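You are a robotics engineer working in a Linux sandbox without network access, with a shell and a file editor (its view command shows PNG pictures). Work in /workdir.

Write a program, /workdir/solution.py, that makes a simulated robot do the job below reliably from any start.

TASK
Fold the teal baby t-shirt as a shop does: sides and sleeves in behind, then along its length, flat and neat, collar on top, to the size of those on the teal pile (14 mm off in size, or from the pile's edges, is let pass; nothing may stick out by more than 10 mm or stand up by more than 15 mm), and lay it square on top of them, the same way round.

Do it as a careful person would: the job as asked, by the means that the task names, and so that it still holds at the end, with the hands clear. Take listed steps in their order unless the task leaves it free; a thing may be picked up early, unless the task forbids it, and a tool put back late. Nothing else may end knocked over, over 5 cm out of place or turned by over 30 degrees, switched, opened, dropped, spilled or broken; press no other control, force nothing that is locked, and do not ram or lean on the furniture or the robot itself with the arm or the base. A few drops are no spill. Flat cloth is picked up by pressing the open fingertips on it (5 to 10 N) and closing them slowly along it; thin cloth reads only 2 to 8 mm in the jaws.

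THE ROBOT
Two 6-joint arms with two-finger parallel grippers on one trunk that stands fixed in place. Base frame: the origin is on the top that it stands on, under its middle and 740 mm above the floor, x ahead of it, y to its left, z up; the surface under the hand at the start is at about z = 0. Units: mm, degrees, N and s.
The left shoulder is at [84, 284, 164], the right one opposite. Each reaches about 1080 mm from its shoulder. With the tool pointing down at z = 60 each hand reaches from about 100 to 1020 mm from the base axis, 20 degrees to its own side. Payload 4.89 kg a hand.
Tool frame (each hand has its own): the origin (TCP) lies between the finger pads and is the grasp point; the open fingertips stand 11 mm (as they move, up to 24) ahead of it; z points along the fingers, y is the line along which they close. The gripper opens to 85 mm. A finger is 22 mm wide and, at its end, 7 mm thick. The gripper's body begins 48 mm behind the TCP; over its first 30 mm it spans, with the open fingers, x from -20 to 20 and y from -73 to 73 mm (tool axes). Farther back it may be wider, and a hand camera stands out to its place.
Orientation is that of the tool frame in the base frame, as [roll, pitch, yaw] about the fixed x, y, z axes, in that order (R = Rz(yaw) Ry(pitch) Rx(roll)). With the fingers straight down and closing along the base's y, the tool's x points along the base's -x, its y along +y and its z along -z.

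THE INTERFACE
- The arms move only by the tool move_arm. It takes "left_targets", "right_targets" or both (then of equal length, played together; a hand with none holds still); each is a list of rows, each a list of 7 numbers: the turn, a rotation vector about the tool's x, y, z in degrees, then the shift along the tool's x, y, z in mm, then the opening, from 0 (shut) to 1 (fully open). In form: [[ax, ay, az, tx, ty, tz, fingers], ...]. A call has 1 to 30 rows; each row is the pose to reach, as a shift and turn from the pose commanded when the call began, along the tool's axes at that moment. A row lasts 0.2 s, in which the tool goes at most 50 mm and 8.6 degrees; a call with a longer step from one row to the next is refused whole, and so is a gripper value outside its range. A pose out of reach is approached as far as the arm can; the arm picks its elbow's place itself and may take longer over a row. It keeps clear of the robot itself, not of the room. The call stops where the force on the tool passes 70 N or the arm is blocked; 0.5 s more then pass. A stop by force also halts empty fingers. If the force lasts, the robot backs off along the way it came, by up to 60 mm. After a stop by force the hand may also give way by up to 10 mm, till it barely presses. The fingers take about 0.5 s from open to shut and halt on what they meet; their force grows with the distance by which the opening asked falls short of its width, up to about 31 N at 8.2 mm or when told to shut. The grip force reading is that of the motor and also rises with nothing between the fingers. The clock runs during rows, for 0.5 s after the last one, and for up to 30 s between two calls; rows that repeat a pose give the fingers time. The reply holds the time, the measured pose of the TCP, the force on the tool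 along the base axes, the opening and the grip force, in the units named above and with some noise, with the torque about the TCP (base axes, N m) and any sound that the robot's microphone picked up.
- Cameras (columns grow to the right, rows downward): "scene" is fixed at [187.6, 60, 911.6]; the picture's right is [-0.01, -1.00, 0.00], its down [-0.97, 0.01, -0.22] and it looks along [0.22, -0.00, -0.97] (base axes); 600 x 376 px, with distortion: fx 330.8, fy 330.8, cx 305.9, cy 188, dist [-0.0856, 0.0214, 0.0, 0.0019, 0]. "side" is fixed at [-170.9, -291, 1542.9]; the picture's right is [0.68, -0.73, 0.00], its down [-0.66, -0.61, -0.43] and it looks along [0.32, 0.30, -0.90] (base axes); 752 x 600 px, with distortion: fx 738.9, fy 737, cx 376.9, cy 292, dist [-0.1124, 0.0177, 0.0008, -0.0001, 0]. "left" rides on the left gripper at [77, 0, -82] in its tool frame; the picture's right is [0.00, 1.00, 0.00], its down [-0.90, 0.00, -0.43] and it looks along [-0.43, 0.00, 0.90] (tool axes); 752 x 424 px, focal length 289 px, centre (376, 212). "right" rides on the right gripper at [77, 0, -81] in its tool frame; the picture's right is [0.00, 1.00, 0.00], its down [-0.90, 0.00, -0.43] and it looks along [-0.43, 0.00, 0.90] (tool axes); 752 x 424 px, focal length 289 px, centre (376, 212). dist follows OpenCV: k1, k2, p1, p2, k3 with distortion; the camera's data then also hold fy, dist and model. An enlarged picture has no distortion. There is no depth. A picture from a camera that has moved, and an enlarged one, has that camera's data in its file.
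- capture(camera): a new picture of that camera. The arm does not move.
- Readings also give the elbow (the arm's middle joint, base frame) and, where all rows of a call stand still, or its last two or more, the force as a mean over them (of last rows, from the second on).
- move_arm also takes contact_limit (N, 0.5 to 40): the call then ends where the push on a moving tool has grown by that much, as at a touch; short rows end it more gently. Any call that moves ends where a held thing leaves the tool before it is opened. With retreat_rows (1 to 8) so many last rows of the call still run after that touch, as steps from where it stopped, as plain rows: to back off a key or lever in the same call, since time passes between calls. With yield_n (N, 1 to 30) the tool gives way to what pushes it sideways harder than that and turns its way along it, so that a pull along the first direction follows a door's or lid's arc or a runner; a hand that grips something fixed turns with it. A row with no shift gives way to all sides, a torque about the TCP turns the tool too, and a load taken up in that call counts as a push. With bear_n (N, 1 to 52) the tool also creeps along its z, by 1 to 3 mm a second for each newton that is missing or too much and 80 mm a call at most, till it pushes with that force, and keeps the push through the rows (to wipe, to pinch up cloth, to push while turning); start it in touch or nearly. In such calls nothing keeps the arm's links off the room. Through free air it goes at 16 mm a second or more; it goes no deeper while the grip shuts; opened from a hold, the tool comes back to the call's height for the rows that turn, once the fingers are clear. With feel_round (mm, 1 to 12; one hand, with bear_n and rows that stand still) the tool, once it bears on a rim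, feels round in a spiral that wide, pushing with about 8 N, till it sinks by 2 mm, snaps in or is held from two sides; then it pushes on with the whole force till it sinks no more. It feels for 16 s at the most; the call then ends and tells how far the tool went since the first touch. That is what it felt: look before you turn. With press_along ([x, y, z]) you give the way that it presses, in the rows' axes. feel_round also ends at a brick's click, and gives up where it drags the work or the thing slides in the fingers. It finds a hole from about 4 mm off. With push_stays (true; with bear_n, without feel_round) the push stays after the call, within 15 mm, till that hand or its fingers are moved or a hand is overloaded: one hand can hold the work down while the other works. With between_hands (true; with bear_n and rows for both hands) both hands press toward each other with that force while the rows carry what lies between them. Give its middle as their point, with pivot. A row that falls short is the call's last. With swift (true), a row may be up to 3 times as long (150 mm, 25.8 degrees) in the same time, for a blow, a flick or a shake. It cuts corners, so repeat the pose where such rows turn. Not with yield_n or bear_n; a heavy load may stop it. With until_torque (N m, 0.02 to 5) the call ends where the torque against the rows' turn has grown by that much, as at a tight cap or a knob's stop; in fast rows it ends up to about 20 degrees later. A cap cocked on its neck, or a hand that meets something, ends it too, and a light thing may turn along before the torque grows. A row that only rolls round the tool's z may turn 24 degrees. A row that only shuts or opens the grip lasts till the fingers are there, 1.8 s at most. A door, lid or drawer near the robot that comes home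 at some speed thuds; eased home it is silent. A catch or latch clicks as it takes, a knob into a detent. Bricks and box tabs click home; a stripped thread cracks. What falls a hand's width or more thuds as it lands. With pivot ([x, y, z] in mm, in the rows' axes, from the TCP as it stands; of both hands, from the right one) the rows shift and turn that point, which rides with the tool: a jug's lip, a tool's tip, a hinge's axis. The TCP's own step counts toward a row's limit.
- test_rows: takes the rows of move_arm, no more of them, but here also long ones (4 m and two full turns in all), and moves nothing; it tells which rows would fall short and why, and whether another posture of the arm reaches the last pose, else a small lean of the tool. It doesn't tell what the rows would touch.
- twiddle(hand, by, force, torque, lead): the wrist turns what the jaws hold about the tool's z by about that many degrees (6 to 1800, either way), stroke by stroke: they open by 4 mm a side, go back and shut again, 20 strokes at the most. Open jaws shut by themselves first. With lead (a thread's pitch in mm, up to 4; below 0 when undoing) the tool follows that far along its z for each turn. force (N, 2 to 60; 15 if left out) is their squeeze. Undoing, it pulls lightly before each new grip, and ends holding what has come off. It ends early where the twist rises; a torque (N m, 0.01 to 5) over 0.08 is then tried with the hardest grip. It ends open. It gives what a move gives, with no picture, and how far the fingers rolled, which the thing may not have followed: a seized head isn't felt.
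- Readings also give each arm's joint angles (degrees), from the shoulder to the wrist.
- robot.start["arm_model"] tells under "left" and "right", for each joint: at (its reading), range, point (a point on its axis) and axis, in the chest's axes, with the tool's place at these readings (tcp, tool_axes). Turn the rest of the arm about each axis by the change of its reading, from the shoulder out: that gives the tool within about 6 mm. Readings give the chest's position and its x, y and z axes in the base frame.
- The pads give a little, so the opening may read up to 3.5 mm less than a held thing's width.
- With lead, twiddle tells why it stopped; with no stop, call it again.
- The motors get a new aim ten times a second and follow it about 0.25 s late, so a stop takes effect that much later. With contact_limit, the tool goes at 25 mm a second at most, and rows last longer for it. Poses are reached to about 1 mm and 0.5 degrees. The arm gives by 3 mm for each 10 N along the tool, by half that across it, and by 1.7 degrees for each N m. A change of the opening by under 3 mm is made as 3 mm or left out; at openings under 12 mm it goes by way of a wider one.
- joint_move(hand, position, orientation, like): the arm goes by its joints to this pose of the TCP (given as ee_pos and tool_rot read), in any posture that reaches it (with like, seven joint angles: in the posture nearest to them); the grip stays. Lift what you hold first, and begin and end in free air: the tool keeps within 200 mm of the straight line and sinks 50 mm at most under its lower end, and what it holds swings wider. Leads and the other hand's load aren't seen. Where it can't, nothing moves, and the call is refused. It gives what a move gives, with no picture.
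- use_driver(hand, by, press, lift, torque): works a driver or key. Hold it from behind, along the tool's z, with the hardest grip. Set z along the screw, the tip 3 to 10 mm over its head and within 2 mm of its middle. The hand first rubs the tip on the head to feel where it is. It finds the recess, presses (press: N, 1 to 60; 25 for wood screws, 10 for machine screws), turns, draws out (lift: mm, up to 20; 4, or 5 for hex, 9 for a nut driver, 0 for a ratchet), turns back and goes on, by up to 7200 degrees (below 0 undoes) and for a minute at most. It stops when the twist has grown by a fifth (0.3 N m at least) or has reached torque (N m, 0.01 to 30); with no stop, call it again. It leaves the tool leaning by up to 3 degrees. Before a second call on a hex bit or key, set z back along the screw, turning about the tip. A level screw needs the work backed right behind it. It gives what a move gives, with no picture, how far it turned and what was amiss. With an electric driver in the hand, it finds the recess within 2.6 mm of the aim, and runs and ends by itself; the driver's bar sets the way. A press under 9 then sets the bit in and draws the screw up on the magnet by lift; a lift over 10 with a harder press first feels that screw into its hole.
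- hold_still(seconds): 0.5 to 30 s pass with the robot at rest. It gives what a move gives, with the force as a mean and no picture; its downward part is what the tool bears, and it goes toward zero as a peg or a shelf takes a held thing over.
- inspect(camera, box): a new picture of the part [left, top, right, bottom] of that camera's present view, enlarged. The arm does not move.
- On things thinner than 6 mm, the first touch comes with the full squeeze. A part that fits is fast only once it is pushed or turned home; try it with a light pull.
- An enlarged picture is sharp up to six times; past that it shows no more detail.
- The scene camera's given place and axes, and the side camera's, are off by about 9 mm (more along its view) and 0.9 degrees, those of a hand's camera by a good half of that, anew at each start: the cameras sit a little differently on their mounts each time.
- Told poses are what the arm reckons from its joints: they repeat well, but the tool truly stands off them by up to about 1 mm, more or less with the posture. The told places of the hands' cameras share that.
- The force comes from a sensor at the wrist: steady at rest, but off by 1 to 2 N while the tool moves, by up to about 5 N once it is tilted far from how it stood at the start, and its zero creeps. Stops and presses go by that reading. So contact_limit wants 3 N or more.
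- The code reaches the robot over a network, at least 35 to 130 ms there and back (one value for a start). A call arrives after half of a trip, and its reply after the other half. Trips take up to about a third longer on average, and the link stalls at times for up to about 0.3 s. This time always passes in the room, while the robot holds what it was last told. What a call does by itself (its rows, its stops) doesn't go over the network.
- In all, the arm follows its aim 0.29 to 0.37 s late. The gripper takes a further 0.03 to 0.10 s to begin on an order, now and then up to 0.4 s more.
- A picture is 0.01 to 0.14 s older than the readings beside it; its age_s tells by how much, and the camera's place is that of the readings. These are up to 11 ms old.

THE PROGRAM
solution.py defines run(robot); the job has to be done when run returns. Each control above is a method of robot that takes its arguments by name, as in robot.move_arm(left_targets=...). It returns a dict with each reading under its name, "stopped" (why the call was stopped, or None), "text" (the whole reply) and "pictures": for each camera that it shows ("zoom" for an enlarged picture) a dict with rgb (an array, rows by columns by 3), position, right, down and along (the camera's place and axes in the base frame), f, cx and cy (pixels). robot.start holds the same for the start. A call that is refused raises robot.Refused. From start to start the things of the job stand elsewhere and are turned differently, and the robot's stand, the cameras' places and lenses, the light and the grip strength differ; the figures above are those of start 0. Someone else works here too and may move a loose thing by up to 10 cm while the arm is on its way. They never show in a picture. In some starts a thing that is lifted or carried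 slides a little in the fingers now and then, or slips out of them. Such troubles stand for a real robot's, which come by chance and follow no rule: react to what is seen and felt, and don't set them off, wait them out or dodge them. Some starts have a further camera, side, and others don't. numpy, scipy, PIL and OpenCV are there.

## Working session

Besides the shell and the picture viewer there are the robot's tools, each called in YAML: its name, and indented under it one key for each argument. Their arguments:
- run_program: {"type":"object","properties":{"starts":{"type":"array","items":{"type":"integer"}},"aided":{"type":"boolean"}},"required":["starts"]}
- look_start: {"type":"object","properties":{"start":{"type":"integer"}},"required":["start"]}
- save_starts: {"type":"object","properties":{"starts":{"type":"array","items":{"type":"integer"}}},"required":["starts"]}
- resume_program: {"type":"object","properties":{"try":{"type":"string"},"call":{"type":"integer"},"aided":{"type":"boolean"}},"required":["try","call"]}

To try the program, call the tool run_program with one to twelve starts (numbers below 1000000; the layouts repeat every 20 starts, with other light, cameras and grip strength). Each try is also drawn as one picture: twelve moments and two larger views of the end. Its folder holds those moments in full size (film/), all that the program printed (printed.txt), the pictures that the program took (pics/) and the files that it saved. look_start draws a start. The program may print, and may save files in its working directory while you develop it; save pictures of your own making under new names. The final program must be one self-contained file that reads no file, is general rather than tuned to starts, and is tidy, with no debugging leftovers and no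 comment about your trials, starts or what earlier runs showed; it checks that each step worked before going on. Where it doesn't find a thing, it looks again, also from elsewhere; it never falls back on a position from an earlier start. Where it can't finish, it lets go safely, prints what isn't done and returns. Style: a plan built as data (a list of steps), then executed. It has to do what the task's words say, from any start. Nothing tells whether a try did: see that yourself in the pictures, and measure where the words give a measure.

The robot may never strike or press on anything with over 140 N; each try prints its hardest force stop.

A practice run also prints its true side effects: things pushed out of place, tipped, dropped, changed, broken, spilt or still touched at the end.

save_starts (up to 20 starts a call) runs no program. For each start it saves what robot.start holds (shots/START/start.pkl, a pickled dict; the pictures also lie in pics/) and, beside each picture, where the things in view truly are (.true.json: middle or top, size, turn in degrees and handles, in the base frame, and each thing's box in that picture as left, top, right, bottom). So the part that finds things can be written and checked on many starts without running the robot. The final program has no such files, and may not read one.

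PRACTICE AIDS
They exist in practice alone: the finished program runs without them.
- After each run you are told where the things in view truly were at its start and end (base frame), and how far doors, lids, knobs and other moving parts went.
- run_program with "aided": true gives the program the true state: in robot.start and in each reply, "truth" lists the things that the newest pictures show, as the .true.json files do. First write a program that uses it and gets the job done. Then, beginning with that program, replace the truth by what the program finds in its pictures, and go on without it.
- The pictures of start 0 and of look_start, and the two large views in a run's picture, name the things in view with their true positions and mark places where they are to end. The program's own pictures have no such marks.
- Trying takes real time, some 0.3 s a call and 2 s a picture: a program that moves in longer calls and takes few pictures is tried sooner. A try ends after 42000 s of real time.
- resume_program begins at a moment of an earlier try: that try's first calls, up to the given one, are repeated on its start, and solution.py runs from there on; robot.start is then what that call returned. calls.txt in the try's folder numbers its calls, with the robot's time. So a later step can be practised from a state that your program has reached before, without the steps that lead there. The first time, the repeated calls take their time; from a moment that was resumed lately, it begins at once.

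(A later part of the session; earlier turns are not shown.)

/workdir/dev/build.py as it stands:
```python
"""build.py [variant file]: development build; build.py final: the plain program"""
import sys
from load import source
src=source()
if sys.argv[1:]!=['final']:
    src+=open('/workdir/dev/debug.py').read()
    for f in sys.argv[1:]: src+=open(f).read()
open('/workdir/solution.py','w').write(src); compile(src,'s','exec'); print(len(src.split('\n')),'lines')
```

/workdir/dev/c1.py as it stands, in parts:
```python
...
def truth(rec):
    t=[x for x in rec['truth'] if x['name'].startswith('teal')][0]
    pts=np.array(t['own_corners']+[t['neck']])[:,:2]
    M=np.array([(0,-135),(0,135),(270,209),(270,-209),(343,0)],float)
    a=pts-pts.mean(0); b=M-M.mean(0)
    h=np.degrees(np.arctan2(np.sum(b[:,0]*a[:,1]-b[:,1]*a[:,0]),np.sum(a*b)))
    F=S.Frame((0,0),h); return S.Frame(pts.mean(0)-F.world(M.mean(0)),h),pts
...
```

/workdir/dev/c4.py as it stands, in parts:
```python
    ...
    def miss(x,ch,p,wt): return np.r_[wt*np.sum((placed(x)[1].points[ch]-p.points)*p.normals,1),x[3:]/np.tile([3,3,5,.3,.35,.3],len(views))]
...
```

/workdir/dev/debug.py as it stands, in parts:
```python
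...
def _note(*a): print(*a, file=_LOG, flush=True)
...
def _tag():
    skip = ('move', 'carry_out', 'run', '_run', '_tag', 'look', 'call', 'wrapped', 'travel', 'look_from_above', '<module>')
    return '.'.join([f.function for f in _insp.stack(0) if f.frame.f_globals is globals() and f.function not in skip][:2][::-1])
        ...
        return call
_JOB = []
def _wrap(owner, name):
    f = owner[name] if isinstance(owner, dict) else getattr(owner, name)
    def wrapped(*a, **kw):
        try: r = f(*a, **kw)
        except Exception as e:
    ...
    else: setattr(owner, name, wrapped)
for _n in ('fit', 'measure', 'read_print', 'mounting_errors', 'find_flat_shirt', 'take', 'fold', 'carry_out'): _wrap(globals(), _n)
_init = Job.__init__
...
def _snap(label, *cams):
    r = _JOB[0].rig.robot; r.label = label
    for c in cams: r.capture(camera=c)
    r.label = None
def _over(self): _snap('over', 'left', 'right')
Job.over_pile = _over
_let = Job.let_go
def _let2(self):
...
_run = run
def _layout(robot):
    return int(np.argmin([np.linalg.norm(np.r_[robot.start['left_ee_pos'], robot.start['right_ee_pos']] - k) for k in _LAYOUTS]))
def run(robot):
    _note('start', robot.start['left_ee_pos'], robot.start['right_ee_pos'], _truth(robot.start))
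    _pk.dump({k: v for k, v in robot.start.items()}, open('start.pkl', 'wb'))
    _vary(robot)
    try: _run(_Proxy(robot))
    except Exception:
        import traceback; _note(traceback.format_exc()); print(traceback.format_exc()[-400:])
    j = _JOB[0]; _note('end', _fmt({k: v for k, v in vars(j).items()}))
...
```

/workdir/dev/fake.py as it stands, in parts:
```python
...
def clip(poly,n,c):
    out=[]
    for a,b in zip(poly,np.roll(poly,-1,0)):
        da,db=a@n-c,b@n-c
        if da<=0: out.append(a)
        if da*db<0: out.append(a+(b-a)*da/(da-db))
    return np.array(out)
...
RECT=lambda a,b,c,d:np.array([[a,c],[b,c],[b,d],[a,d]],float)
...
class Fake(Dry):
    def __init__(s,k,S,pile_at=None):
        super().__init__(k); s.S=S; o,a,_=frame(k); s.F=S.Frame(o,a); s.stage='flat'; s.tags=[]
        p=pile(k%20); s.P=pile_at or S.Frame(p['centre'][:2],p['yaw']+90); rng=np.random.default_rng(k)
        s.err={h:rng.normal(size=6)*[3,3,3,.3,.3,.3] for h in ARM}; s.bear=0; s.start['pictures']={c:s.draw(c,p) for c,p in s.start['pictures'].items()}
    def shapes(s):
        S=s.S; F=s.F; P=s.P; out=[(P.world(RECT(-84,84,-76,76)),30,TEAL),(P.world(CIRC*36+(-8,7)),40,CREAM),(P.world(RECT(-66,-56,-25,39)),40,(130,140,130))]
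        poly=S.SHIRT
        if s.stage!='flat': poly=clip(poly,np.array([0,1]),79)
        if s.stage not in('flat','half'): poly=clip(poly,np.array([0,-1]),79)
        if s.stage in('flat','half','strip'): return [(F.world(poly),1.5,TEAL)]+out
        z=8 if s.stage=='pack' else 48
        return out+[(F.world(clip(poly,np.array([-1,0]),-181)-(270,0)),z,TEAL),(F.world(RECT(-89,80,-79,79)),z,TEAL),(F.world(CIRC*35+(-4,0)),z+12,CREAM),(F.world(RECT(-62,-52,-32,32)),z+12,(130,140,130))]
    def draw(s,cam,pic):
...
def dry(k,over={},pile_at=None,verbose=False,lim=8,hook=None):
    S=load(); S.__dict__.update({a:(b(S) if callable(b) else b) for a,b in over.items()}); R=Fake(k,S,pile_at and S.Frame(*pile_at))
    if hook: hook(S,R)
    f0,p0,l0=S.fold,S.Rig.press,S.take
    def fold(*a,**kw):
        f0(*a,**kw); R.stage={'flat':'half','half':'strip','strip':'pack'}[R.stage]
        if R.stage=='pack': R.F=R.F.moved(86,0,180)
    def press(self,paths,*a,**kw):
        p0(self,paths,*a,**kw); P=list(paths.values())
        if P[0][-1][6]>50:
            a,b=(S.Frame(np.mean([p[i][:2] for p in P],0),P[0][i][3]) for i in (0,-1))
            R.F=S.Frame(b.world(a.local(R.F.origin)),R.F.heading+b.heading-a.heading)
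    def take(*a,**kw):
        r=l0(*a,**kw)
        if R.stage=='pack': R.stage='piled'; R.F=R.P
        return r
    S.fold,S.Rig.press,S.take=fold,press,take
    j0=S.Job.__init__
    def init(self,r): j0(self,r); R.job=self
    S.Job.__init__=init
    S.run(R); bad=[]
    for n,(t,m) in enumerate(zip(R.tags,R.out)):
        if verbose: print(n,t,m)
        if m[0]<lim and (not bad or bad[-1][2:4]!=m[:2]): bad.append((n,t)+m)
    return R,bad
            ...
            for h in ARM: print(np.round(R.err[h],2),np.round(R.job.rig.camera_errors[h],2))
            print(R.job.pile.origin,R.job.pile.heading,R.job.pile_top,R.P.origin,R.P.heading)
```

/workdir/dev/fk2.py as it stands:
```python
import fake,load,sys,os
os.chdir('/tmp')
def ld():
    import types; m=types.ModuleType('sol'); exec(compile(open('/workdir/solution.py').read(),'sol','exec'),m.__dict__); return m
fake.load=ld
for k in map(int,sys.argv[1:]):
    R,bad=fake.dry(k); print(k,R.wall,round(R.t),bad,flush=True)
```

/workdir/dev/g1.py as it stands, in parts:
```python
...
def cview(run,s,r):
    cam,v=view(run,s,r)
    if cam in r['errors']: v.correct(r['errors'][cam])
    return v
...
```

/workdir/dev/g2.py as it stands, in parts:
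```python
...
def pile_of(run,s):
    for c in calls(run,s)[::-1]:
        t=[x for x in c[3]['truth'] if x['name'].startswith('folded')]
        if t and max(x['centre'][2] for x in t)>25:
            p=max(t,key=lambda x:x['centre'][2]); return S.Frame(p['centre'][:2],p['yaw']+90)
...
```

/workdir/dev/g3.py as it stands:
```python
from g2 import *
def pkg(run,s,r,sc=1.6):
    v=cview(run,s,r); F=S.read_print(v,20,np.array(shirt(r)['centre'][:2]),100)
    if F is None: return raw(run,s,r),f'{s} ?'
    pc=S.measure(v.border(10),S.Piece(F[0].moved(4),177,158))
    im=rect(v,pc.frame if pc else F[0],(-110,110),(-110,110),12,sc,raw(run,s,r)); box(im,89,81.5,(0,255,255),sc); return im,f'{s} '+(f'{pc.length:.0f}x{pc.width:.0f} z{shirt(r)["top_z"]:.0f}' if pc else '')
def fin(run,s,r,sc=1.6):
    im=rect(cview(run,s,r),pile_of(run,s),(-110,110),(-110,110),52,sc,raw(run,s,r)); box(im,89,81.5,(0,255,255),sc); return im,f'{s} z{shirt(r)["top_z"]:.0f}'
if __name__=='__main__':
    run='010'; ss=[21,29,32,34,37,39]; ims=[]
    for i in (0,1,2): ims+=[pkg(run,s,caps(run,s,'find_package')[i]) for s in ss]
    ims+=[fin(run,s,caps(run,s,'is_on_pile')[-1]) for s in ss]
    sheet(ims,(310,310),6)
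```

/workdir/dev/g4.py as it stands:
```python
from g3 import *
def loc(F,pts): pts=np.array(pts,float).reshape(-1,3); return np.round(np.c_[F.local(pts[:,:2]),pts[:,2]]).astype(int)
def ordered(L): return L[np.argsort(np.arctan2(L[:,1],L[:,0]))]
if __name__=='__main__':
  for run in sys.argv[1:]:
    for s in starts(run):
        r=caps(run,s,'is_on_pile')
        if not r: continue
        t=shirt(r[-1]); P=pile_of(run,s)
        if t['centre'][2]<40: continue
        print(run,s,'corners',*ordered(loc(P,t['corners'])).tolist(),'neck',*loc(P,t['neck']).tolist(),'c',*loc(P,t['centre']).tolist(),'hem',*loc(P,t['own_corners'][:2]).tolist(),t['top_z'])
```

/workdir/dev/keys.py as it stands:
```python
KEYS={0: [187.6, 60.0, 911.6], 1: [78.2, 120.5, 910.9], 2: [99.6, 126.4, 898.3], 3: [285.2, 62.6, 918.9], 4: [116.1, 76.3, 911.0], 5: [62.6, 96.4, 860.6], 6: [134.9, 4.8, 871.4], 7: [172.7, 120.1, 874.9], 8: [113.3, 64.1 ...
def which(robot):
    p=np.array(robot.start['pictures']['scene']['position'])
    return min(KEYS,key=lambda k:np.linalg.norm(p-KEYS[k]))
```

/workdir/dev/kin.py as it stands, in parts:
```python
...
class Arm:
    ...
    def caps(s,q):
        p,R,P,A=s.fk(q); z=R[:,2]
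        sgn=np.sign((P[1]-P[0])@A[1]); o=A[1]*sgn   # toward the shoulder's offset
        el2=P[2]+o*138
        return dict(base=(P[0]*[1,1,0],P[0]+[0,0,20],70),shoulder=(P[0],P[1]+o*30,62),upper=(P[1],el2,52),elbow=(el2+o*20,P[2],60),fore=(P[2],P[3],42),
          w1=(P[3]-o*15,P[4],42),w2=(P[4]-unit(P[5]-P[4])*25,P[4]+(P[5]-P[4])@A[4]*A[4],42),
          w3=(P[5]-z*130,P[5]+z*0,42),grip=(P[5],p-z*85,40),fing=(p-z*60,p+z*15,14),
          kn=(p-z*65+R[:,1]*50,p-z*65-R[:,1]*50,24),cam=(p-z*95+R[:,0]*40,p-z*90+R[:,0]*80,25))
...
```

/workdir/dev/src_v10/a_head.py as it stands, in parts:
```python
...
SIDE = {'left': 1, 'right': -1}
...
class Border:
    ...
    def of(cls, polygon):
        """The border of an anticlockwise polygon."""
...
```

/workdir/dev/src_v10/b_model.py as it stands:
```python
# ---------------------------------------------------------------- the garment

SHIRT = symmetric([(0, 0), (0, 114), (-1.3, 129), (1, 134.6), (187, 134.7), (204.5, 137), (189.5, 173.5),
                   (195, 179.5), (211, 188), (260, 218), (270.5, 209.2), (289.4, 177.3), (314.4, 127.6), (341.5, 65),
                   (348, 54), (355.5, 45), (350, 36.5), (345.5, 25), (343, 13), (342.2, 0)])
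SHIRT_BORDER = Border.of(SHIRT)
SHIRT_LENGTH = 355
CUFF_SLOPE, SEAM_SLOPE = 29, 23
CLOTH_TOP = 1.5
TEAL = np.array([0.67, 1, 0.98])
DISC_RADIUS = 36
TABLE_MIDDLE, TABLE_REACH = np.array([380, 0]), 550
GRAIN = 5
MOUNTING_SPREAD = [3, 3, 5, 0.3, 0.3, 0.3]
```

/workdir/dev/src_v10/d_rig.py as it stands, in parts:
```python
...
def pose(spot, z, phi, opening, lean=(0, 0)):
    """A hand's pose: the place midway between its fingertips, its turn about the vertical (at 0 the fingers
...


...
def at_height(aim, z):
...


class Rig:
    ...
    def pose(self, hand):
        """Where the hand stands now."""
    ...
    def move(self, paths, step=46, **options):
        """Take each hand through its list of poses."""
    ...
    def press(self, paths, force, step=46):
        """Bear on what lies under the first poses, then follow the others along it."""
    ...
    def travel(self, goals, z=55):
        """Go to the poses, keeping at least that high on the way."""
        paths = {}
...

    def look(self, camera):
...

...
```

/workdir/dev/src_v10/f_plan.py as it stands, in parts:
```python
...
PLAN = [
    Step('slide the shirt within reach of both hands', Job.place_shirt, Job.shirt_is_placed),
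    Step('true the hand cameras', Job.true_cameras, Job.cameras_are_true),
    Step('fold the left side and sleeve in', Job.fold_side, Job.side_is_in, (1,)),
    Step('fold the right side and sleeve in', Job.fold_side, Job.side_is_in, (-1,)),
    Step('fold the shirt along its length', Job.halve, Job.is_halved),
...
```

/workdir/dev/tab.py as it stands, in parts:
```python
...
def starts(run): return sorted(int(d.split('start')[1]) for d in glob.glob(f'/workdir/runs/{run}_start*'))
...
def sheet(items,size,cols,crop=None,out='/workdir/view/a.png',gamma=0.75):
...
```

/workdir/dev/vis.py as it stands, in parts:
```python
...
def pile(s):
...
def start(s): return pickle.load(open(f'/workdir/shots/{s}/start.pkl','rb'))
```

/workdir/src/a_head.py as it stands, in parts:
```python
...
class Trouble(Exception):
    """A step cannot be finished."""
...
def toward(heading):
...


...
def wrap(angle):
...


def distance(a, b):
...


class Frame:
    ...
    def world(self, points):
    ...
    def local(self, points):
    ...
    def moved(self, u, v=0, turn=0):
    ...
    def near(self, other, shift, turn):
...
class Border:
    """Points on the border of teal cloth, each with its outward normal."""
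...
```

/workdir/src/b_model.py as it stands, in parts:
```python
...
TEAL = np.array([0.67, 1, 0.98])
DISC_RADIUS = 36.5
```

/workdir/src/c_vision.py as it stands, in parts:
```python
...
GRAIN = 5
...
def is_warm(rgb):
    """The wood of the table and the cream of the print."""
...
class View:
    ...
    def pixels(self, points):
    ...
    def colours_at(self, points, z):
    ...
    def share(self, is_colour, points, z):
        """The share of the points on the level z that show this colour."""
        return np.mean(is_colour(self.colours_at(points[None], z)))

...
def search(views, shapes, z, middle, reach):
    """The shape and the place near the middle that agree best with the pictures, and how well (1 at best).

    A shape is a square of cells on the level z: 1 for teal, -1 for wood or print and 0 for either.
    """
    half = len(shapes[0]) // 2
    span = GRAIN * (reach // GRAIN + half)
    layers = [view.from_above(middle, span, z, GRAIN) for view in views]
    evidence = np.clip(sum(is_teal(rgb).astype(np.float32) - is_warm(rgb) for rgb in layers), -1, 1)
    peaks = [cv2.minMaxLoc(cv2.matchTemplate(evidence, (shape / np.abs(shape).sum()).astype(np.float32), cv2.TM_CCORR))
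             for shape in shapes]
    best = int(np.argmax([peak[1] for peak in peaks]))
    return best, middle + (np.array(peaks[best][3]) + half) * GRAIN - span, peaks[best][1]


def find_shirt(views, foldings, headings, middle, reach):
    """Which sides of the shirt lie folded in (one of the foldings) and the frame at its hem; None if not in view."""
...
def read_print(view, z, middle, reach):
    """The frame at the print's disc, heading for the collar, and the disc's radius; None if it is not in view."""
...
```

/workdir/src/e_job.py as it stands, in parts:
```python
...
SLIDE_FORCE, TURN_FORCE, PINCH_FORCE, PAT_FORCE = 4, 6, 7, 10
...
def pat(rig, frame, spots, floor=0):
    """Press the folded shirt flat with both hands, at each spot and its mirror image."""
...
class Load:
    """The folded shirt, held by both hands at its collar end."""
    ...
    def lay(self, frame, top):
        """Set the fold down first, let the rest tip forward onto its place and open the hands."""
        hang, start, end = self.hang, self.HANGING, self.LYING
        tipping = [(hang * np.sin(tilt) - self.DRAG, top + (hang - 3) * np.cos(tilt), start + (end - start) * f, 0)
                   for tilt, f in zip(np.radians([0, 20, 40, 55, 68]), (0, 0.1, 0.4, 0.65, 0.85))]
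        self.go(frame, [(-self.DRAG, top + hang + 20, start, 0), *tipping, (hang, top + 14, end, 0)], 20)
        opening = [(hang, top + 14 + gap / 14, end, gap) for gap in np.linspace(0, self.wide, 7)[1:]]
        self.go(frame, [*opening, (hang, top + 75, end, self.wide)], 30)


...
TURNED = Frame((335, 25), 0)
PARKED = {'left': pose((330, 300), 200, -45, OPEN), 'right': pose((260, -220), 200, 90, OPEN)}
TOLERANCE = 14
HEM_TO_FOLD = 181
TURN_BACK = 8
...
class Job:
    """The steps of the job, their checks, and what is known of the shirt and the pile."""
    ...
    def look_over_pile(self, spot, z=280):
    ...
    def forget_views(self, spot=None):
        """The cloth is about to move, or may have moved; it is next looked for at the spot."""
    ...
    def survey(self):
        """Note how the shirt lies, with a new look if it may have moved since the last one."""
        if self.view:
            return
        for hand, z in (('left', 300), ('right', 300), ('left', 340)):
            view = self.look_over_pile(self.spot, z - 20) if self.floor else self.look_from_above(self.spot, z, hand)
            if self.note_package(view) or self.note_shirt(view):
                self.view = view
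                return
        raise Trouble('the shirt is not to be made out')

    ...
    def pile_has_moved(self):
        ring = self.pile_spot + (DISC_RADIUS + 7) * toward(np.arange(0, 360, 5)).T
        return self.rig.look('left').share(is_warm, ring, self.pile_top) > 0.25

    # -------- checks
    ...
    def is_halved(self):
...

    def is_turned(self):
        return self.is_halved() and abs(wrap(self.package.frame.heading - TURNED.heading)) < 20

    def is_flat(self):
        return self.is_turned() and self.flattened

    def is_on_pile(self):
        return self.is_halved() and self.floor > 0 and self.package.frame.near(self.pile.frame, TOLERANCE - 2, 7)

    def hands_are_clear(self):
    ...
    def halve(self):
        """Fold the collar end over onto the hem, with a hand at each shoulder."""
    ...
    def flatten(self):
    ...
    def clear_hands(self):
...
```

```bash
cd /workdir; python - <<'E'
p='/workdir/src/e_job.py'; s=open(p).read()
def rep(a,b):
    global s
    assert a in s,a
    s=s.replace(a,b)
rep("top + (hang - 3) * np.cos(tilt)","top + 2 + hang * np.cos(tilt)")
rep("(hang, top + 14, end, 0)","(hang, top + 17, end, 0)")
rep("(hang, top + 14 + gap / 14, end, gap)","(hang, top + 17 + gap / 14, end, gap)")
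rep("HEM_TO_FOLD = 181","HEM_TO_FOLD = 180")
rep('''(('left', 300), ('right', 300), ('left', 340)):
            view = self.look_over_pile(self.spot, z - 20) if''','''(('left', 290), ('right', 260), ('left', 330)):
            view = self.look_over_pile(self.spot, z) if''')
rep('''    def is_turned(self):
        return self.is_halved() and abs(wrap(self.package.frame.heading - TURNED.heading)) < 20

    def is_flat(self):
        return self.is_turned() and self.flattened

    def is_on_pile(self):
        return self.is_halved() and self.floor > 0 and self.package.frame.near(self.pile.frame, TOLERANCE - 2, 7)
''','''    def package_frame(self):
        if not self.is_halved():
            raise Trouble('the shirt has come unfolded')
        return self.package.frame

    def is_turned(self):
        return abs(wrap(self.package_frame().heading - TURNED.heading)) < 20

    def is_flat(self):
        return self.is_turned() and self.flattened

    def is_on_pile(self):
        frame = self.package_frame()
        return self.floor > 0 and frame.near(self.pile.frame, TOLERANCE - 2, 7)
''')
open(p,'w').write(s)
p='/workdir/src/b_model.py'; s=open(p).read(); rep("DISC_RADIUS = 36.5","DISC_RADIUS = 36.6"); open(p,'w').write(s)
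p='/workdir/src/c_vision.py'; s=open(p).read()
rep("return np.mean(is_colour(self.colours_at(points[None], z)))","return np.mean(is_colour(self.colours_at(points[None], z))) if len(points) else 0")
open(p,'w').write(s)
p='/workdir/dev/fake.py'; s=open(p).read()
rep("        z=8 if","        if s.stage=='carried': return out\n        z=8 if")
rep("z=8 if s.stage=='pack' else 48","z=8 if s.stage=='pack' else 48")
rep("if R.stage=='pack': R.stage='piled'; R.F=R.P","if R.stage in('pack','piled'): R.stage='carried'")
rep("    j0=S.Job","    y0=S.Load.lay\n    def lay(self,frame,top):\n        y0(self,frame,top); R.stage='piled' if top else 'pack'; R.F=frame.moved(*R.miss.pop()) if R.miss else frame\n    S.Load.lay=lay\n    j0=S.Job")
rep("s.tags=[]","s.tags=[]; s.miss=[]")
rep("RECT(-89,80,-79,79)","RECT(-84,84,-79,79)"); rep("-181)-(270,0))","-190)-(270,0))")
rep("R.job.pile.origin,R.job.pile.heading","R.job.pile.frame.origin,R.job.pile.frame.heading")
open(p,'w').write(s)
E
cd dev; export OMP_NUM_THREADS=1; (python fake.py 0 1 2 3 4 5 6 7 8 9 > /tmp/f1.txt 2>&1 &) ; time python fake.py 10 11 12 13 14 15 16 17 18 19 > /tmp/f2.txt 2>&1; sleep 5; cat /tmp/f1.txt /tmp/f2.txt
```

```text
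The shirt lies folded on the pile.
0 650.0 129 [(16, 'fold/fold_side', 6, 'Lcam-Rcam', '13/13')]
The shirt lies folded on the pile.
1 650.0 130 [(0, 'travel/place_shirt', -11, 'rw2-shelf', '1/16'), (16, 'fold/fold_side', 6, 'Lcam-Rcam', '13/13')]
The shirt lies folded on the pile.
2 650.0 129 [(0, 'travel/place_shirt', -9, 'rw2-shelf', '1/15'), (16, 'fold/fold_side', 6, 'Lcam-Rcam', '13/13')]
The shirt lies folded on the pile.
3 750.0 129 [(0, 'travel/place_shirt', 4, 'rw3-shelf', '1/15'), (16, 'fold/fold_side', 6, 'Lcam-Rcam', '13/13')]
The shirt lies folded on the pile.
4 600.0 129 [(0, 'travel/place_shirt', 0, 'lw1-lwall', '1/14'), (16, 'fold/fold_side', 6, 'Lcam-Rcam', '13/13')]
The shirt lies folded on the pile.
5 650.0 128 [(16, 'fold/fold_side', 6, 'Lcam-Rcam', '13/13')]
The shirt lies folded on the pile.
6 650.0 128 [(0, 'travel/place_shirt', 3, 'lw3-shelf', '1/14'), (16, 'fold/fold_side', 6, 'Lcam-Rcam', '13/13')]
The shirt lies folded on the pile.
7 750.0 129 [(0, 'travel/place_shirt', 1, 'rw3-shelf', '1/16'), (16, 'fold/fold_side', 6, 'Lcam-Rcam', '13/13')]
The shirt lies folded on the pile.
8 650.0 129 [(0, 'travel/place_shirt', 3, 'lw1-lwall', '1/15'), (16, 'fold/fold_side', 6, 'Lcam-Rcam', '13/13')]
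The shirt lies folded on the pile.
9 650.0 127 [(0, 'travel/place_shirt', -10, 'rw3-shelf', '1/14'), (16, 'fold/fold_side', 6, 'Lcam-Rcam', '13/13')]
The shirt lies folded on the pile.
10 650.0 129 [(0, 'travel/place_shirt', 1, 'rw3-shelf', '1/15'), (16, 'fold/fold_side', 6, 'Lcam-Rcam', '13/13')]
The shirt lies folded on the pile.
11 650.0 127 [(0, 'travel/place_shirt', -5, 'lw2-shelf', '1/15'), (16, 'fold/fold_side', 6, 'Lcam-Rcam', '13/13')]
The shirt lies folded on the pile.
12 750.0 129 [(0, 'travel/place_shirt', 3, 'rw2-shelf', '1/14'), (16, 'fold/fold_side', 6, 'Lcam-Rcam', '13/13')]
The shirt lies folded on the pile.
13 700.0 127 [(16, 'fold/fold_side', 6, 'Lcam-Rcam', '13/13')]
The shirt lies folded on the pile.
14 700.0 129 [(16, 'fold/fold_side', 6, 'Lcam-Rcam', '13/13')]
The shirt lies folded on the pile.
15 750.0 129 [(0, 'travel/place_shirt', -9, 'lw3-shelf', '1/14'), (16, 'fold/fold_side', 6, 'Lcam-Rcam', '13/13')]
The shirt lies folded on the pile.
16 700.0 127 [(16, 'fold/fold_side', 6, 'Lcam-Rcam', '13/13')]
The shirt lies folded on the pile.
17 650.0 128 [(16, 'fold/fold_side', 6, 'Lcam-Rcam', '13/13')]
The shirt lies folded on the pile.
18 650.0 128 [(0, 'travel/place_shirt', -10, 'lw3-shelf', '1/16'), (16, 'fold/fold_side', 6, 'Lcam-Rcam', '13/13')]
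The shirt lies folded on the pile.
19 650.0 127 [(0, 'travel/place_shirt', -11, 'lw3-shelf', '1/16'), (16, 'fold/fold_side', 6, 'Lcam-Rcam', '13/13')]
real	2m57.281s
user	2m47.087s
sys	0m1.437s
```

```bash
cd /workdir/dev; python - <<'E'
p='debug.py'; s=open(p).read()
s=s.replace("'find_flat_shirt'","'find_shirt'").replace("""def _over(self): _snap('over', 'left', 'right')
Job.over_pile = _over
""","")
s=s.replace("'look_from_above', '<module>')","'look_from_above', 'look_over_pile', 'survey', 'package_frame', '<genexpr>', '<listcomp>', 'go', '<module>')")
s=s.replace("_note('start',","import os; _note(os.getcwd(), 'start',")
s=s.replace("_JOB = []\n","""_JOB = []
def _which(robot, keys):
    p = np.array(robot.start['pictures']['scene']['position'])
    return min(keys, key=lambda k: np.linalg.norm(p - keys[k]))
""")
s=s.replace("def _layout(robot):\n    return int(np.argmin([np.linalg.norm(np.r_[robot.start['left_ee_pos'], robot.start['right_ee_pos']] - k) for k in _LAYOUTS]))\n","")
s=s.replace("for _n in (","def _step(name): return next(i for i, s in enumerate(PLAN) if s.act and s.act.__name__ == name)\nfor _n in (")
open(p,'w').write(s)
from keys import KEYS
order=[0,2,3,4,6,7,8,11,13,15,16,18]
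open('v11.py','w').write(f'''_KEYS = { {k:KEYS[k] for k in order} }
_K = [0]
def _vary(robot):
    global TURN_BACK
    _K[0] = i = list(_KEYS).index(_which(robot, _KEYS))
    TURN_BACK = (0, 8, 16)[i % 3]; _note('variant', i, 'back', TURN_BACK, 'full', i // 3 % 2, 'strip', i // 6)
def _halve(self):
    if _K[0] // 6:
        f = self.shirt; self.forget_views()
        pat(self.rig, f, [(150, 66), (195, 66), (250, 64)]); self.survey()
    Job.halve(self)
def _flat(self):
    f, rig = self.package.frame, self.rig
    Job.flatten(self)
    if _K[0] // 3 % 2:
        for spot in ((-10, 60), (45, 60)):
            _snap('z', 'left'); pat(rig, f, [spot])
        _snap('z', 'left')
        aim = pose(f(-64, 0), 12, f.heading + 180, 50)
        rig.move({{h: [pose(f(45, 150 * s), 70, f.heading - 90 * s, 24)] for h, s in SIDE.items()}})
        rig.travel({{'left': PARKED['left'], 'right': at_height(aim, 42)}})
        rig.move({{'right': [aim]}}, 15); rig.press({{'right': [aim]}}, PAT_FORCE); rig.move({{'right': [at_height(aim, 50)]}}, 20)
def _clear(self):
    f = self.package.frame
    for spot in ((50, 60), (-64, 60)):
        pat(self.rig, self.pile.frame, [spot], self.pile_top + 4); _snap('zp', 'right')
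    self.forget_views(); self.survey(); Job.clear_hands(self); _K[0] = -1
_ih, _if, _ic = _step('halve'), _step('flatten'), _step('clear_hands')
PLAN[_ih] = PLAN[_ih]._replace(act=_halve); PLAN[_if] = PLAN[_if]._replace(act=_flat)
PLAN[_ic] = PLAN[_ic]._replace(act=_clear, is_done=lambda j: _K[0] < 0)
''')
E
python build.py v11.py; export OMP_NUM_THREADS=1; (python fk2.py 0 2 3 4 6 7 > /tmp/f1.txt 2>&1 &) ; python fk2.py 8 11 13 15 16 18 > /tmp/f2.txt 2>&1; sleep 8; cat /tmp/f1.txt /tmp/f2.txt | sed "s/(0, '[^)]*), //"
```

```text
1132 lines
The shirt lies folded on the pile.
0 650.0 147 [(16, 'call/fold/wrapped', 6, 'Lcam-Rcam', '13/13'), (59, 'call/travel/pat', -78, 'rkn-shoulder', '5/5'), (60, 'call/pat/_clear', -80, 'rkn-shoulder', '1/3'), (61, 'call/press', -62, 'rkn-shoulder', '1/4'), (63, 'call/pat/_clear', -78, 'rkn-shoulder', '2/2')]
The shirt lies folded on the pile.
2 650.0 147 [(16, 'call/fold/wrapped', 6, 'Lcam-Rcam', '13/13'), (59, 'call/travel/pat', 0, 'Lw3-Rw2', '5/5')]
The shirt lies folded on the pile.
3 750.0 148 [(16, 'call/fold/wrapped', 6, 'Lcam-Rcam', '13/13')]
The shirt lies folded on the pile.
4 600.0 167 [(16, 'call/fold/wrapped', 6, 'Lcam-Rcam', '13/13'), (75, 'call/travel/pat', -56, 'Lkn-Rshoulder', '5/5'), (77, 'call/press', -49, 'Lgrip-Rshoulder', '1/4'), (79, 'call/pat/_clear', -55, 'Lkn-Rshoulder', '1/2')]
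The shirt lies folded on the pile.
6 650.0 166 [(16, 'call/fold/wrapped', 6, 'Lcam-Rcam', '13/13'), (75, 'call/travel/pat', -80, 'relbow-pole', '5/5'), (77, 'call/press', -79, 'relbow-pole', '1/4'), (79, 'call/pat/_clear', -80, 'relbow-pole', '1/2')]
The shirt lies folded on the pile.
7 750.0 167 [(16, 'call/fold/wrapped', 6, 'Lcam-Rcam', '13/13'), (75, 'call/travel/pat', -56, 'Lkn-Rshoulder', '5/5'), (77, 'call/press', -48, 'Lkn-Rshoulder', '1/4'), (79, 'call/pat/_clear', -56, 'Lkn-Rshoulder', '2/2')]
The shirt lies folded on the pile.
8 650.0 165 [(16, 'call/fold/wrapped', 6, 'Lcam-Rcam', '13/13'), (75, 'call/travel/pat', -60, 'Lgrip-Rshoulder', '5/5'), (76, 'call/pat/_clear', -69, 'Lgrip-Rshoulder', '2/2'), (79, 'call/pat/_clear', -67, 'Lgrip-Rshoulder', '1/2'), (80, 'call/travel/look_from_above', -60, 'Lkn-Rshoulder', '1/16')]
The shirt lies folded on the pile.
11 650.0 162 [(16, 'call/fold/wrapped', 6, 'Lcam-Rcam', '13/13'), (75, 'call/travel/pat', -22, 'rkn-shoulder', '5/5'), (76, 'call/pat/_clear', -22, 'rcam-shoulder', '3/3'), (79, 'call/pat/_clear', -22, 'rkn-shoulder', '1/2')]
The shirt lies folded on the pile.
13 700.0 163 [(16, 'call/fold/wrapped', 6, 'Lcam-Rcam', '13/13'), (75, 'call/travel/pat', -69, 'rkn-shoulder', '5/5'), (76, 'call/pat/_clear', -70, 'rkn-shoulder', '1/3'), (77, 'call/press', -58, 'rkn-shoulder', '1/4'), (79, 'call/pat/_clear', -69, 'rkn-shoulder', '2/2')]
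The shirt lies folded on the pile.
15 750.0 185 [(16, 'call/fold/wrapped', 6, 'Lcam-Rcam', '13/13'), (91, 'call/travel/pat', -40, 'rkn-shoulder', '5/5'), (93, 'call/press', -35, 'rkn-shoulder', '1/4'), (95, 'call/pat/_clear', -40, 'rkn-shoulder', '1/2')]
The shirt lies folded on the pile.
16 700.0 182 [(16, 'call/fold/wrapped', 6, 'Lcam-Rcam', '13/13'), (91, 'call/travel/pat', -23, 'Lkn-Rshoulder', '5/5'), (93, 'call/press', -19, 'Lkn-Rshoulder', '1/4'), (95, 'call/pat/_clear', -23, 'Lkn-Rshoulder', '1/2')]
The shirt lies folded on the pile.
18 650.0 184 [(16, 'call/fold/wrapped', 6, 'Lcam-Rcam', '13/13')]
```

```bash
cd /workdir/dev; sed -i 's/for spot in ((50, 60), (-64, 60)):/for spot in ((52, 62),):/' v11.py; python build.py v11.py; export OMP_NUM_THREADS=1; (python fk2.py 0 2 4 6  > /tmp/f1.txt 2>&1 &) ; python fk2.py 7 8 13 16 > /tmp/f2.txt 2>&1; sleep 4; cat /tmp/f1.txt /tmp/f2.txt | sed "s/(0, '[^)]*), //"
cat > /tmp/q.py <<'E'
import sys; sys.path.insert(0,'/workdir/dev')
from g4 import *
import time
# offline test of the new survey and ring check on run 010's pictures
for s in starts('010'):
    T,_=truth(caps('010',s,'true_cam')[-1]); o=[]
    for r in [caps('010',s,'true_cam')[-1]]+caps('010',s,'side_is_in')[:2]:
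        v=cview('010',s,r); t=time.time(); f=S.find_shirt([v],((),(1,),(1,-1)),T.heading+np.arange(-30,31,5),T(177,-15),200)
        d=S.read_print(v,20,T(177,-15),130)
        o.append(f'{f[0]} {np.round(T.local(f[1](177,0))-(177,0),1)} {f[1].heading-T.heading:.1f} {d}')
    rs=caps('010',s,'over')
    if rs and s!=31:
        P=pile_of('010',s); a=S.read_print(cview('010',s,caps('010',s,'find_pile')[-1]),40,P.origin,100)[0]; v=cview('010',s,rs[0])
        ring=a.origin+43.6*S.toward(np.arange(0,360,5)).T
        o.append('ring %.2f'%v.share(S.is_warm,ring,40)+''.join(' %.2f'%min(v.share(S.is_warm,ring+d*S.toward(h),40) for h in range(0,360,45)) for d in (15,30,60,100)))
    print(s,' | '.join(o))
E
python /tmp/q.py
```

```text
1132 lines
The shirt lies folded on the pile.
0 650.0 141 [(16, 'call/fold/wrapped', 6, 'Lcam-Rcam', '13/13')]
The shirt lies folded on the pile.
2 650.0 142 [(16, 'call/fold/wrapped', 6, 'Lcam-Rcam', '13/13')]
The shirt lies folded on the pile.
4 600.0 162 [(16, 'call/fold/wrapped', 6, 'Lcam-Rcam', '13/13')]
The shirt lies folded on the pile.
6 650.0 160 [(16, 'call/fold/wrapped', 6, 'Lcam-Rcam', '13/13')]
The shirt lies folded on the pile.
7 750.0 162 [(16, 'call/fold/wrapped', 6, 'Lcam-Rcam', '13/13')]
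The shirt lies folded on the pile.
8 650.0 160 [(16, 'call/fold/wrapped', 6, 'Lcam-Rcam', '13/13')]
The shirt lies folded on the pile.
13 700.0 158 [(16, 'call/fold/wrapped', 6, 'Lcam-Rcam', '13/13')]
The shirt lies folded on the pile.
16 700.0 176 [(16, 'call/fold/wrapped', 6, 'Lcam-Rcam', '13/13')]
20 (1,) [-1.1  1.5] 0.2 None | (1,) [-1.7  3.4] 0.2 None | (1, -1) [-3.2  0.9] -0.4 None
21 (1,) [-0.7  4. ] 0.3 None | (1,) [0.5 3.7] -0.1 None | (1, -1) [-1.5 -0.3] -1.5 None | ring 0.00 0.00 0.11 0.21 0.10
23 (1,) [2.6 6.4] 0.5 None | (1,) [-3.2  2.6] 0.3 None | (1, -1) [-5.3 -0.4] -0.7 None
24 () [-5.2 -0. ] 0.6 None | (1,) [0.2 2.8] 0.2 None | (1, -1) [-1.5 -0.4] -0.9 None
25 () [ 2.2 -2.1] -0.1 None | (1,) [-3.1  5.4] 0.2 None | (1, -1) [-5.7  1.1] -1.2 None
29 () [ 6. -3.] -0.5 None | (1,) [-3.4  5. ] 0.2 None | (1, -1) [-5.5  2.1] -1.2 None | ring 0.00 0.06 0.17 0.21 0.14
30 (1,) [0.3 1.8] -0.2 None | (1,) [-1.8  4.8] 0.2 None | (1, -1) [-3.8  0.2] -0.5 None
31 (1,) [0.  2.4] 0.2 None | (1,) [-0.3  5. ] -0.1 None | (1, -1) [-3.   1.8] -1.3 None
32 (1,) [3.7 4. ] -0.2 None | (1,) [-1.2  2.2] -0.0 None | (1, -1) [-3.6 -1.9] -1.3 None | ring 0.00 0.21 0.28 0.21 0.04
34 () [-6.7 -0.1] 0.4 None | (1,) [-2.9  6.9] 0.1 None | (1, -1) [-5.4  2.2] -1.4 None | ring 0.00 0.21 0.29 0.25 0.03
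37 (1,) [-4.9  2.3] 0.0 None | (1,) [-0.8  3.6] -0.0 None | (1, -1) [-2.6 -0.4] -1.1 None | ring 0.00 0.17 0.24 0.25 0.15
39 (1,) [1.4 3.1] -0.3 None | (1,) [-1.7  3. ] 0.3 None | (1, -1) [-4.  -0.3] -1.2 None | ring 0.00 0.07 0.19 0.10 0.06
```

```bash
cd /workdir; python - <<'E'
p='/workdir/src/c_vision.py'; s=open(p).read()
a='''    peaks = [cv2.minMaxLoc(cv2.matchTemplate(evidence, (shape / np.abs(shape).sum()).astype(np.float32), cv2.TM_CCORR))
             for shape in shapes]
    best = int(np.argmax([peak[1] for peak in peaks]))
    return best, middle + (np.array(peaks[best][3]) + half) * GRAIN - span, peaks[best][1]
'''
b='''    peaks = [cv2.minMaxLoc(cv2.matchTemplate(evidence, shape.astype(np.float32), cv2.TM_CCORR)) for shape in shapes]
    best = int(np.argmax([peak[1] for peak in peaks]))
    _, agreement, _, cell = peaks[best]
    return best, middle + (np.array(cell) + half) * GRAIN - span, agreement / np.abs(shapes[best]).sum()
'''
assert a in s; open(p,'w').write(s.replace(a,b))
E
cat > /tmp/q.py <<'E'
import sys; sys.path.insert(0,'/workdir/dev')
from g4 import *
ims=[]
s0=S.search
def sr(*a):
    r=s0(*a); sc.append(round(r[2],2)); return r
S.search=sr
for s in starts('010'):
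    T,_=truth(caps('010',s,'true_cam')[-1]); o=[]; sc=[]
    for r in [caps('010',s,'true_cam')[-1]]+caps('010',s,'side_is_in')[:2]:
        v=cview('010',s,r); f=S.find_shirt([v],((),(1,),(1,-1)),T.heading+np.arange(-30,31,5),T(177,-15),200); o.append(str(f[0]))
    o.append(str(np.array(sc)))
    rs=caps('010',s,'over')
    if rs and s!=31:
        P=pile_of('010',s); a=S.read_print(cview('010',s,caps('010',s,'find_pile')[-1]),40,P.origin,100)[0]; v=cview('010',s,rs[0])
        ring=np.vstack([a.origin+43.6*S.toward(np.arange(0,360,5)).T,P.world(S.Border.of(np.array([(-76,-66),(58,-66),(58,66),(-76,66)],float)).points[::4])])
        o.append('ring %.2f'%v.share(S.is_warm,ring,40)+''.join(' %.2f'%min(v.share(S.is_warm,ring+d*S.toward(h),40) for h in range(0,360,45)) for d in (15,30,60,100)))
        im=np.clip(v.rgb[:,:,::-1],0,255).astype(np.uint8).copy(); im[S.is_warm(v.rgb)]//=np.array([2,1,1],np.uint8)
        for p in v.pixels(np.c_[ring,np.full(len(ring),40)]): cv2.circle(im,tuple(map(int,p)),1,(0,0,255),-1)
        ims.append((im,str(s)))
    print(s,' | '.join(o))
sheet(ims,(600,338),3)
E
python /tmp/q.py
```

```text
20 () | (1,) | (1, -1) | [0.7  0.91 0.95]
21 () | (1,) | (1, -1) | [0.72 0.89 0.93] | ring 0.04 0.03 0.16 0.26 0.20
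23 () | (1,) | (1, -1) | [0.69 0.91 0.95]
24 () | (1,) | (1, -1) | [0.72 0.9  0.95]
25 () | (1,) | (1, -1) | [0.74 0.9  0.95]
29 () | (1,) | (1, -1) | [0.73 0.9  0.92] | ring 0.04 0.05 0.14 0.29 0.24
30 () | (1,) | (1, -1) | [0.71 0.91 0.95]
31 () | (1,) | (1, -1) | [0.69 0.9  0.94]
32 () | (1,) | (1, -1) | [0.69 0.91 0.94] | ring 0.03 0.10 0.22 0.24 0.16
34 () | (1,) | (1, -1) | [0.73 0.9  0.94] | ring 0.04 0.08 0.18 0.20 0.12
37 () | (1,) | (1, -1) | [0.7  0.91 0.93] | ring 0.01 0.07 0.19 0.32 0.25
39 () | (1,) | (1, -1) | [0.73 0.91 0.95] | ring 0.02 0.04 0.25 0.20 0.14
```

View /workdir/view/a.png

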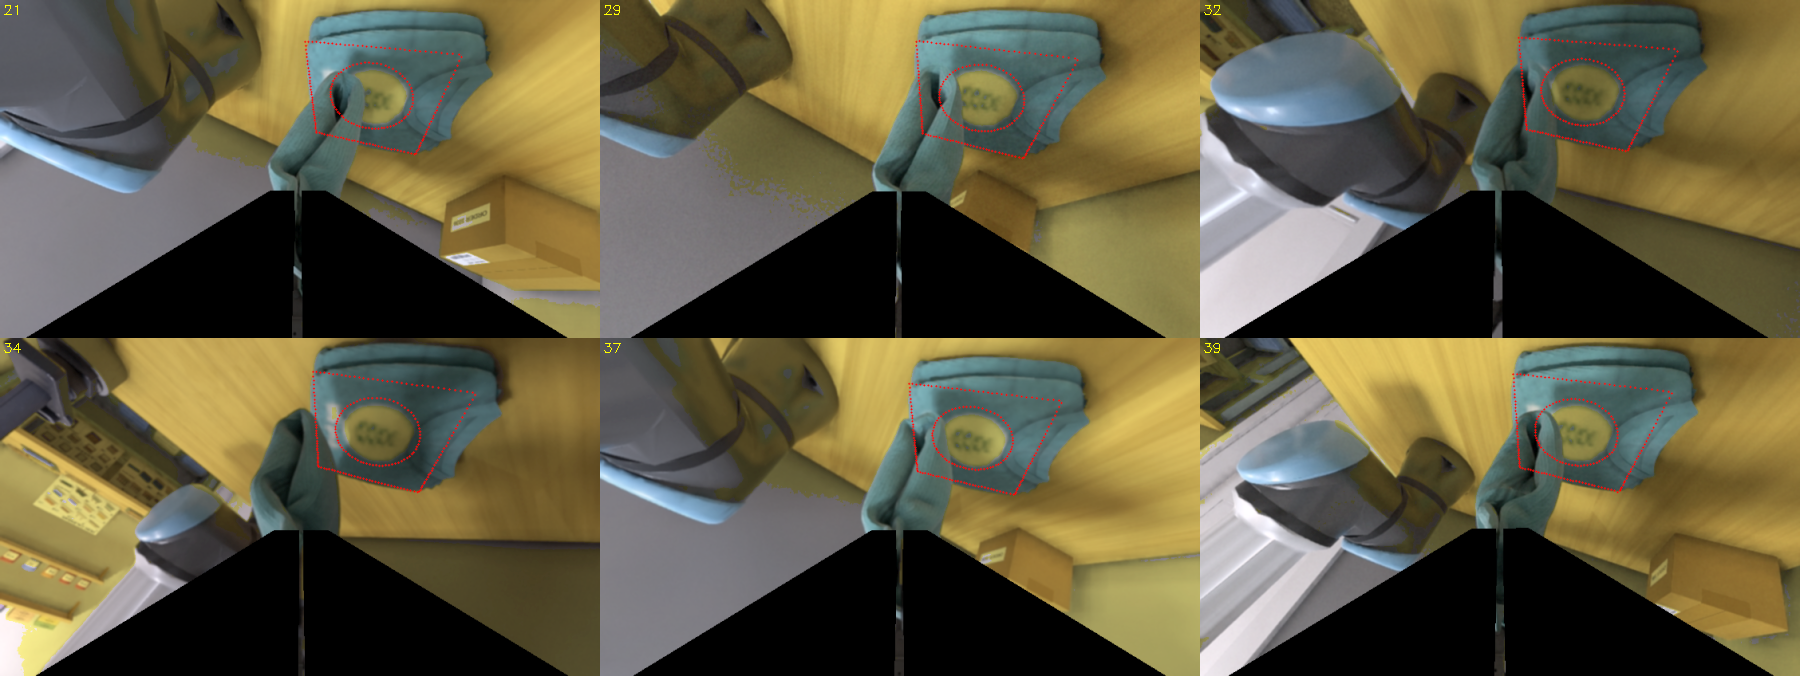

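```bash
cd /workdir; python - <<'E'
p='/workdir/src/e_job.py'; s=open(p).read()
a='''        ring = self.pile_spot + (DISC_RADIUS + 7) * toward(np.arange(0, 360, 5)).T
        return self.rig.look('left').share(is_warm, ring, self.pile_top) > 0.25
'''
b='''        """Whether the print is seen elsewhere or, if the hanging shirt hides it, wood is seen round its place."""
        view = self.rig.look('left')
        found = read_print(view, self.pile_top, self.pile_spot, 130)
        if found:
            return distance(found[0].origin, self.pile_spot) > 10
        return view.share(is_warm, self.pile_spot + 55 * toward(np.arange(0, 360, 5)).T, self.pile_top) > 0.2
'''
assert a in s; open(p,'w').write(s.replace(a,b))
E
cd dev; python build.py v11.py; OMP_NUM_THREADS=1 python fk2.py 11 | cut -c1-300
```

```text
1136 lines
The shirt lies folded on the pile.
11 650.0 156 [(0, 'call/travel/place_shirt', -5, 'lw2-shelf', '1/15'), (16, 'call/fold/wrapped', 6, 'Lcam-Rcam', '13/13')]
```

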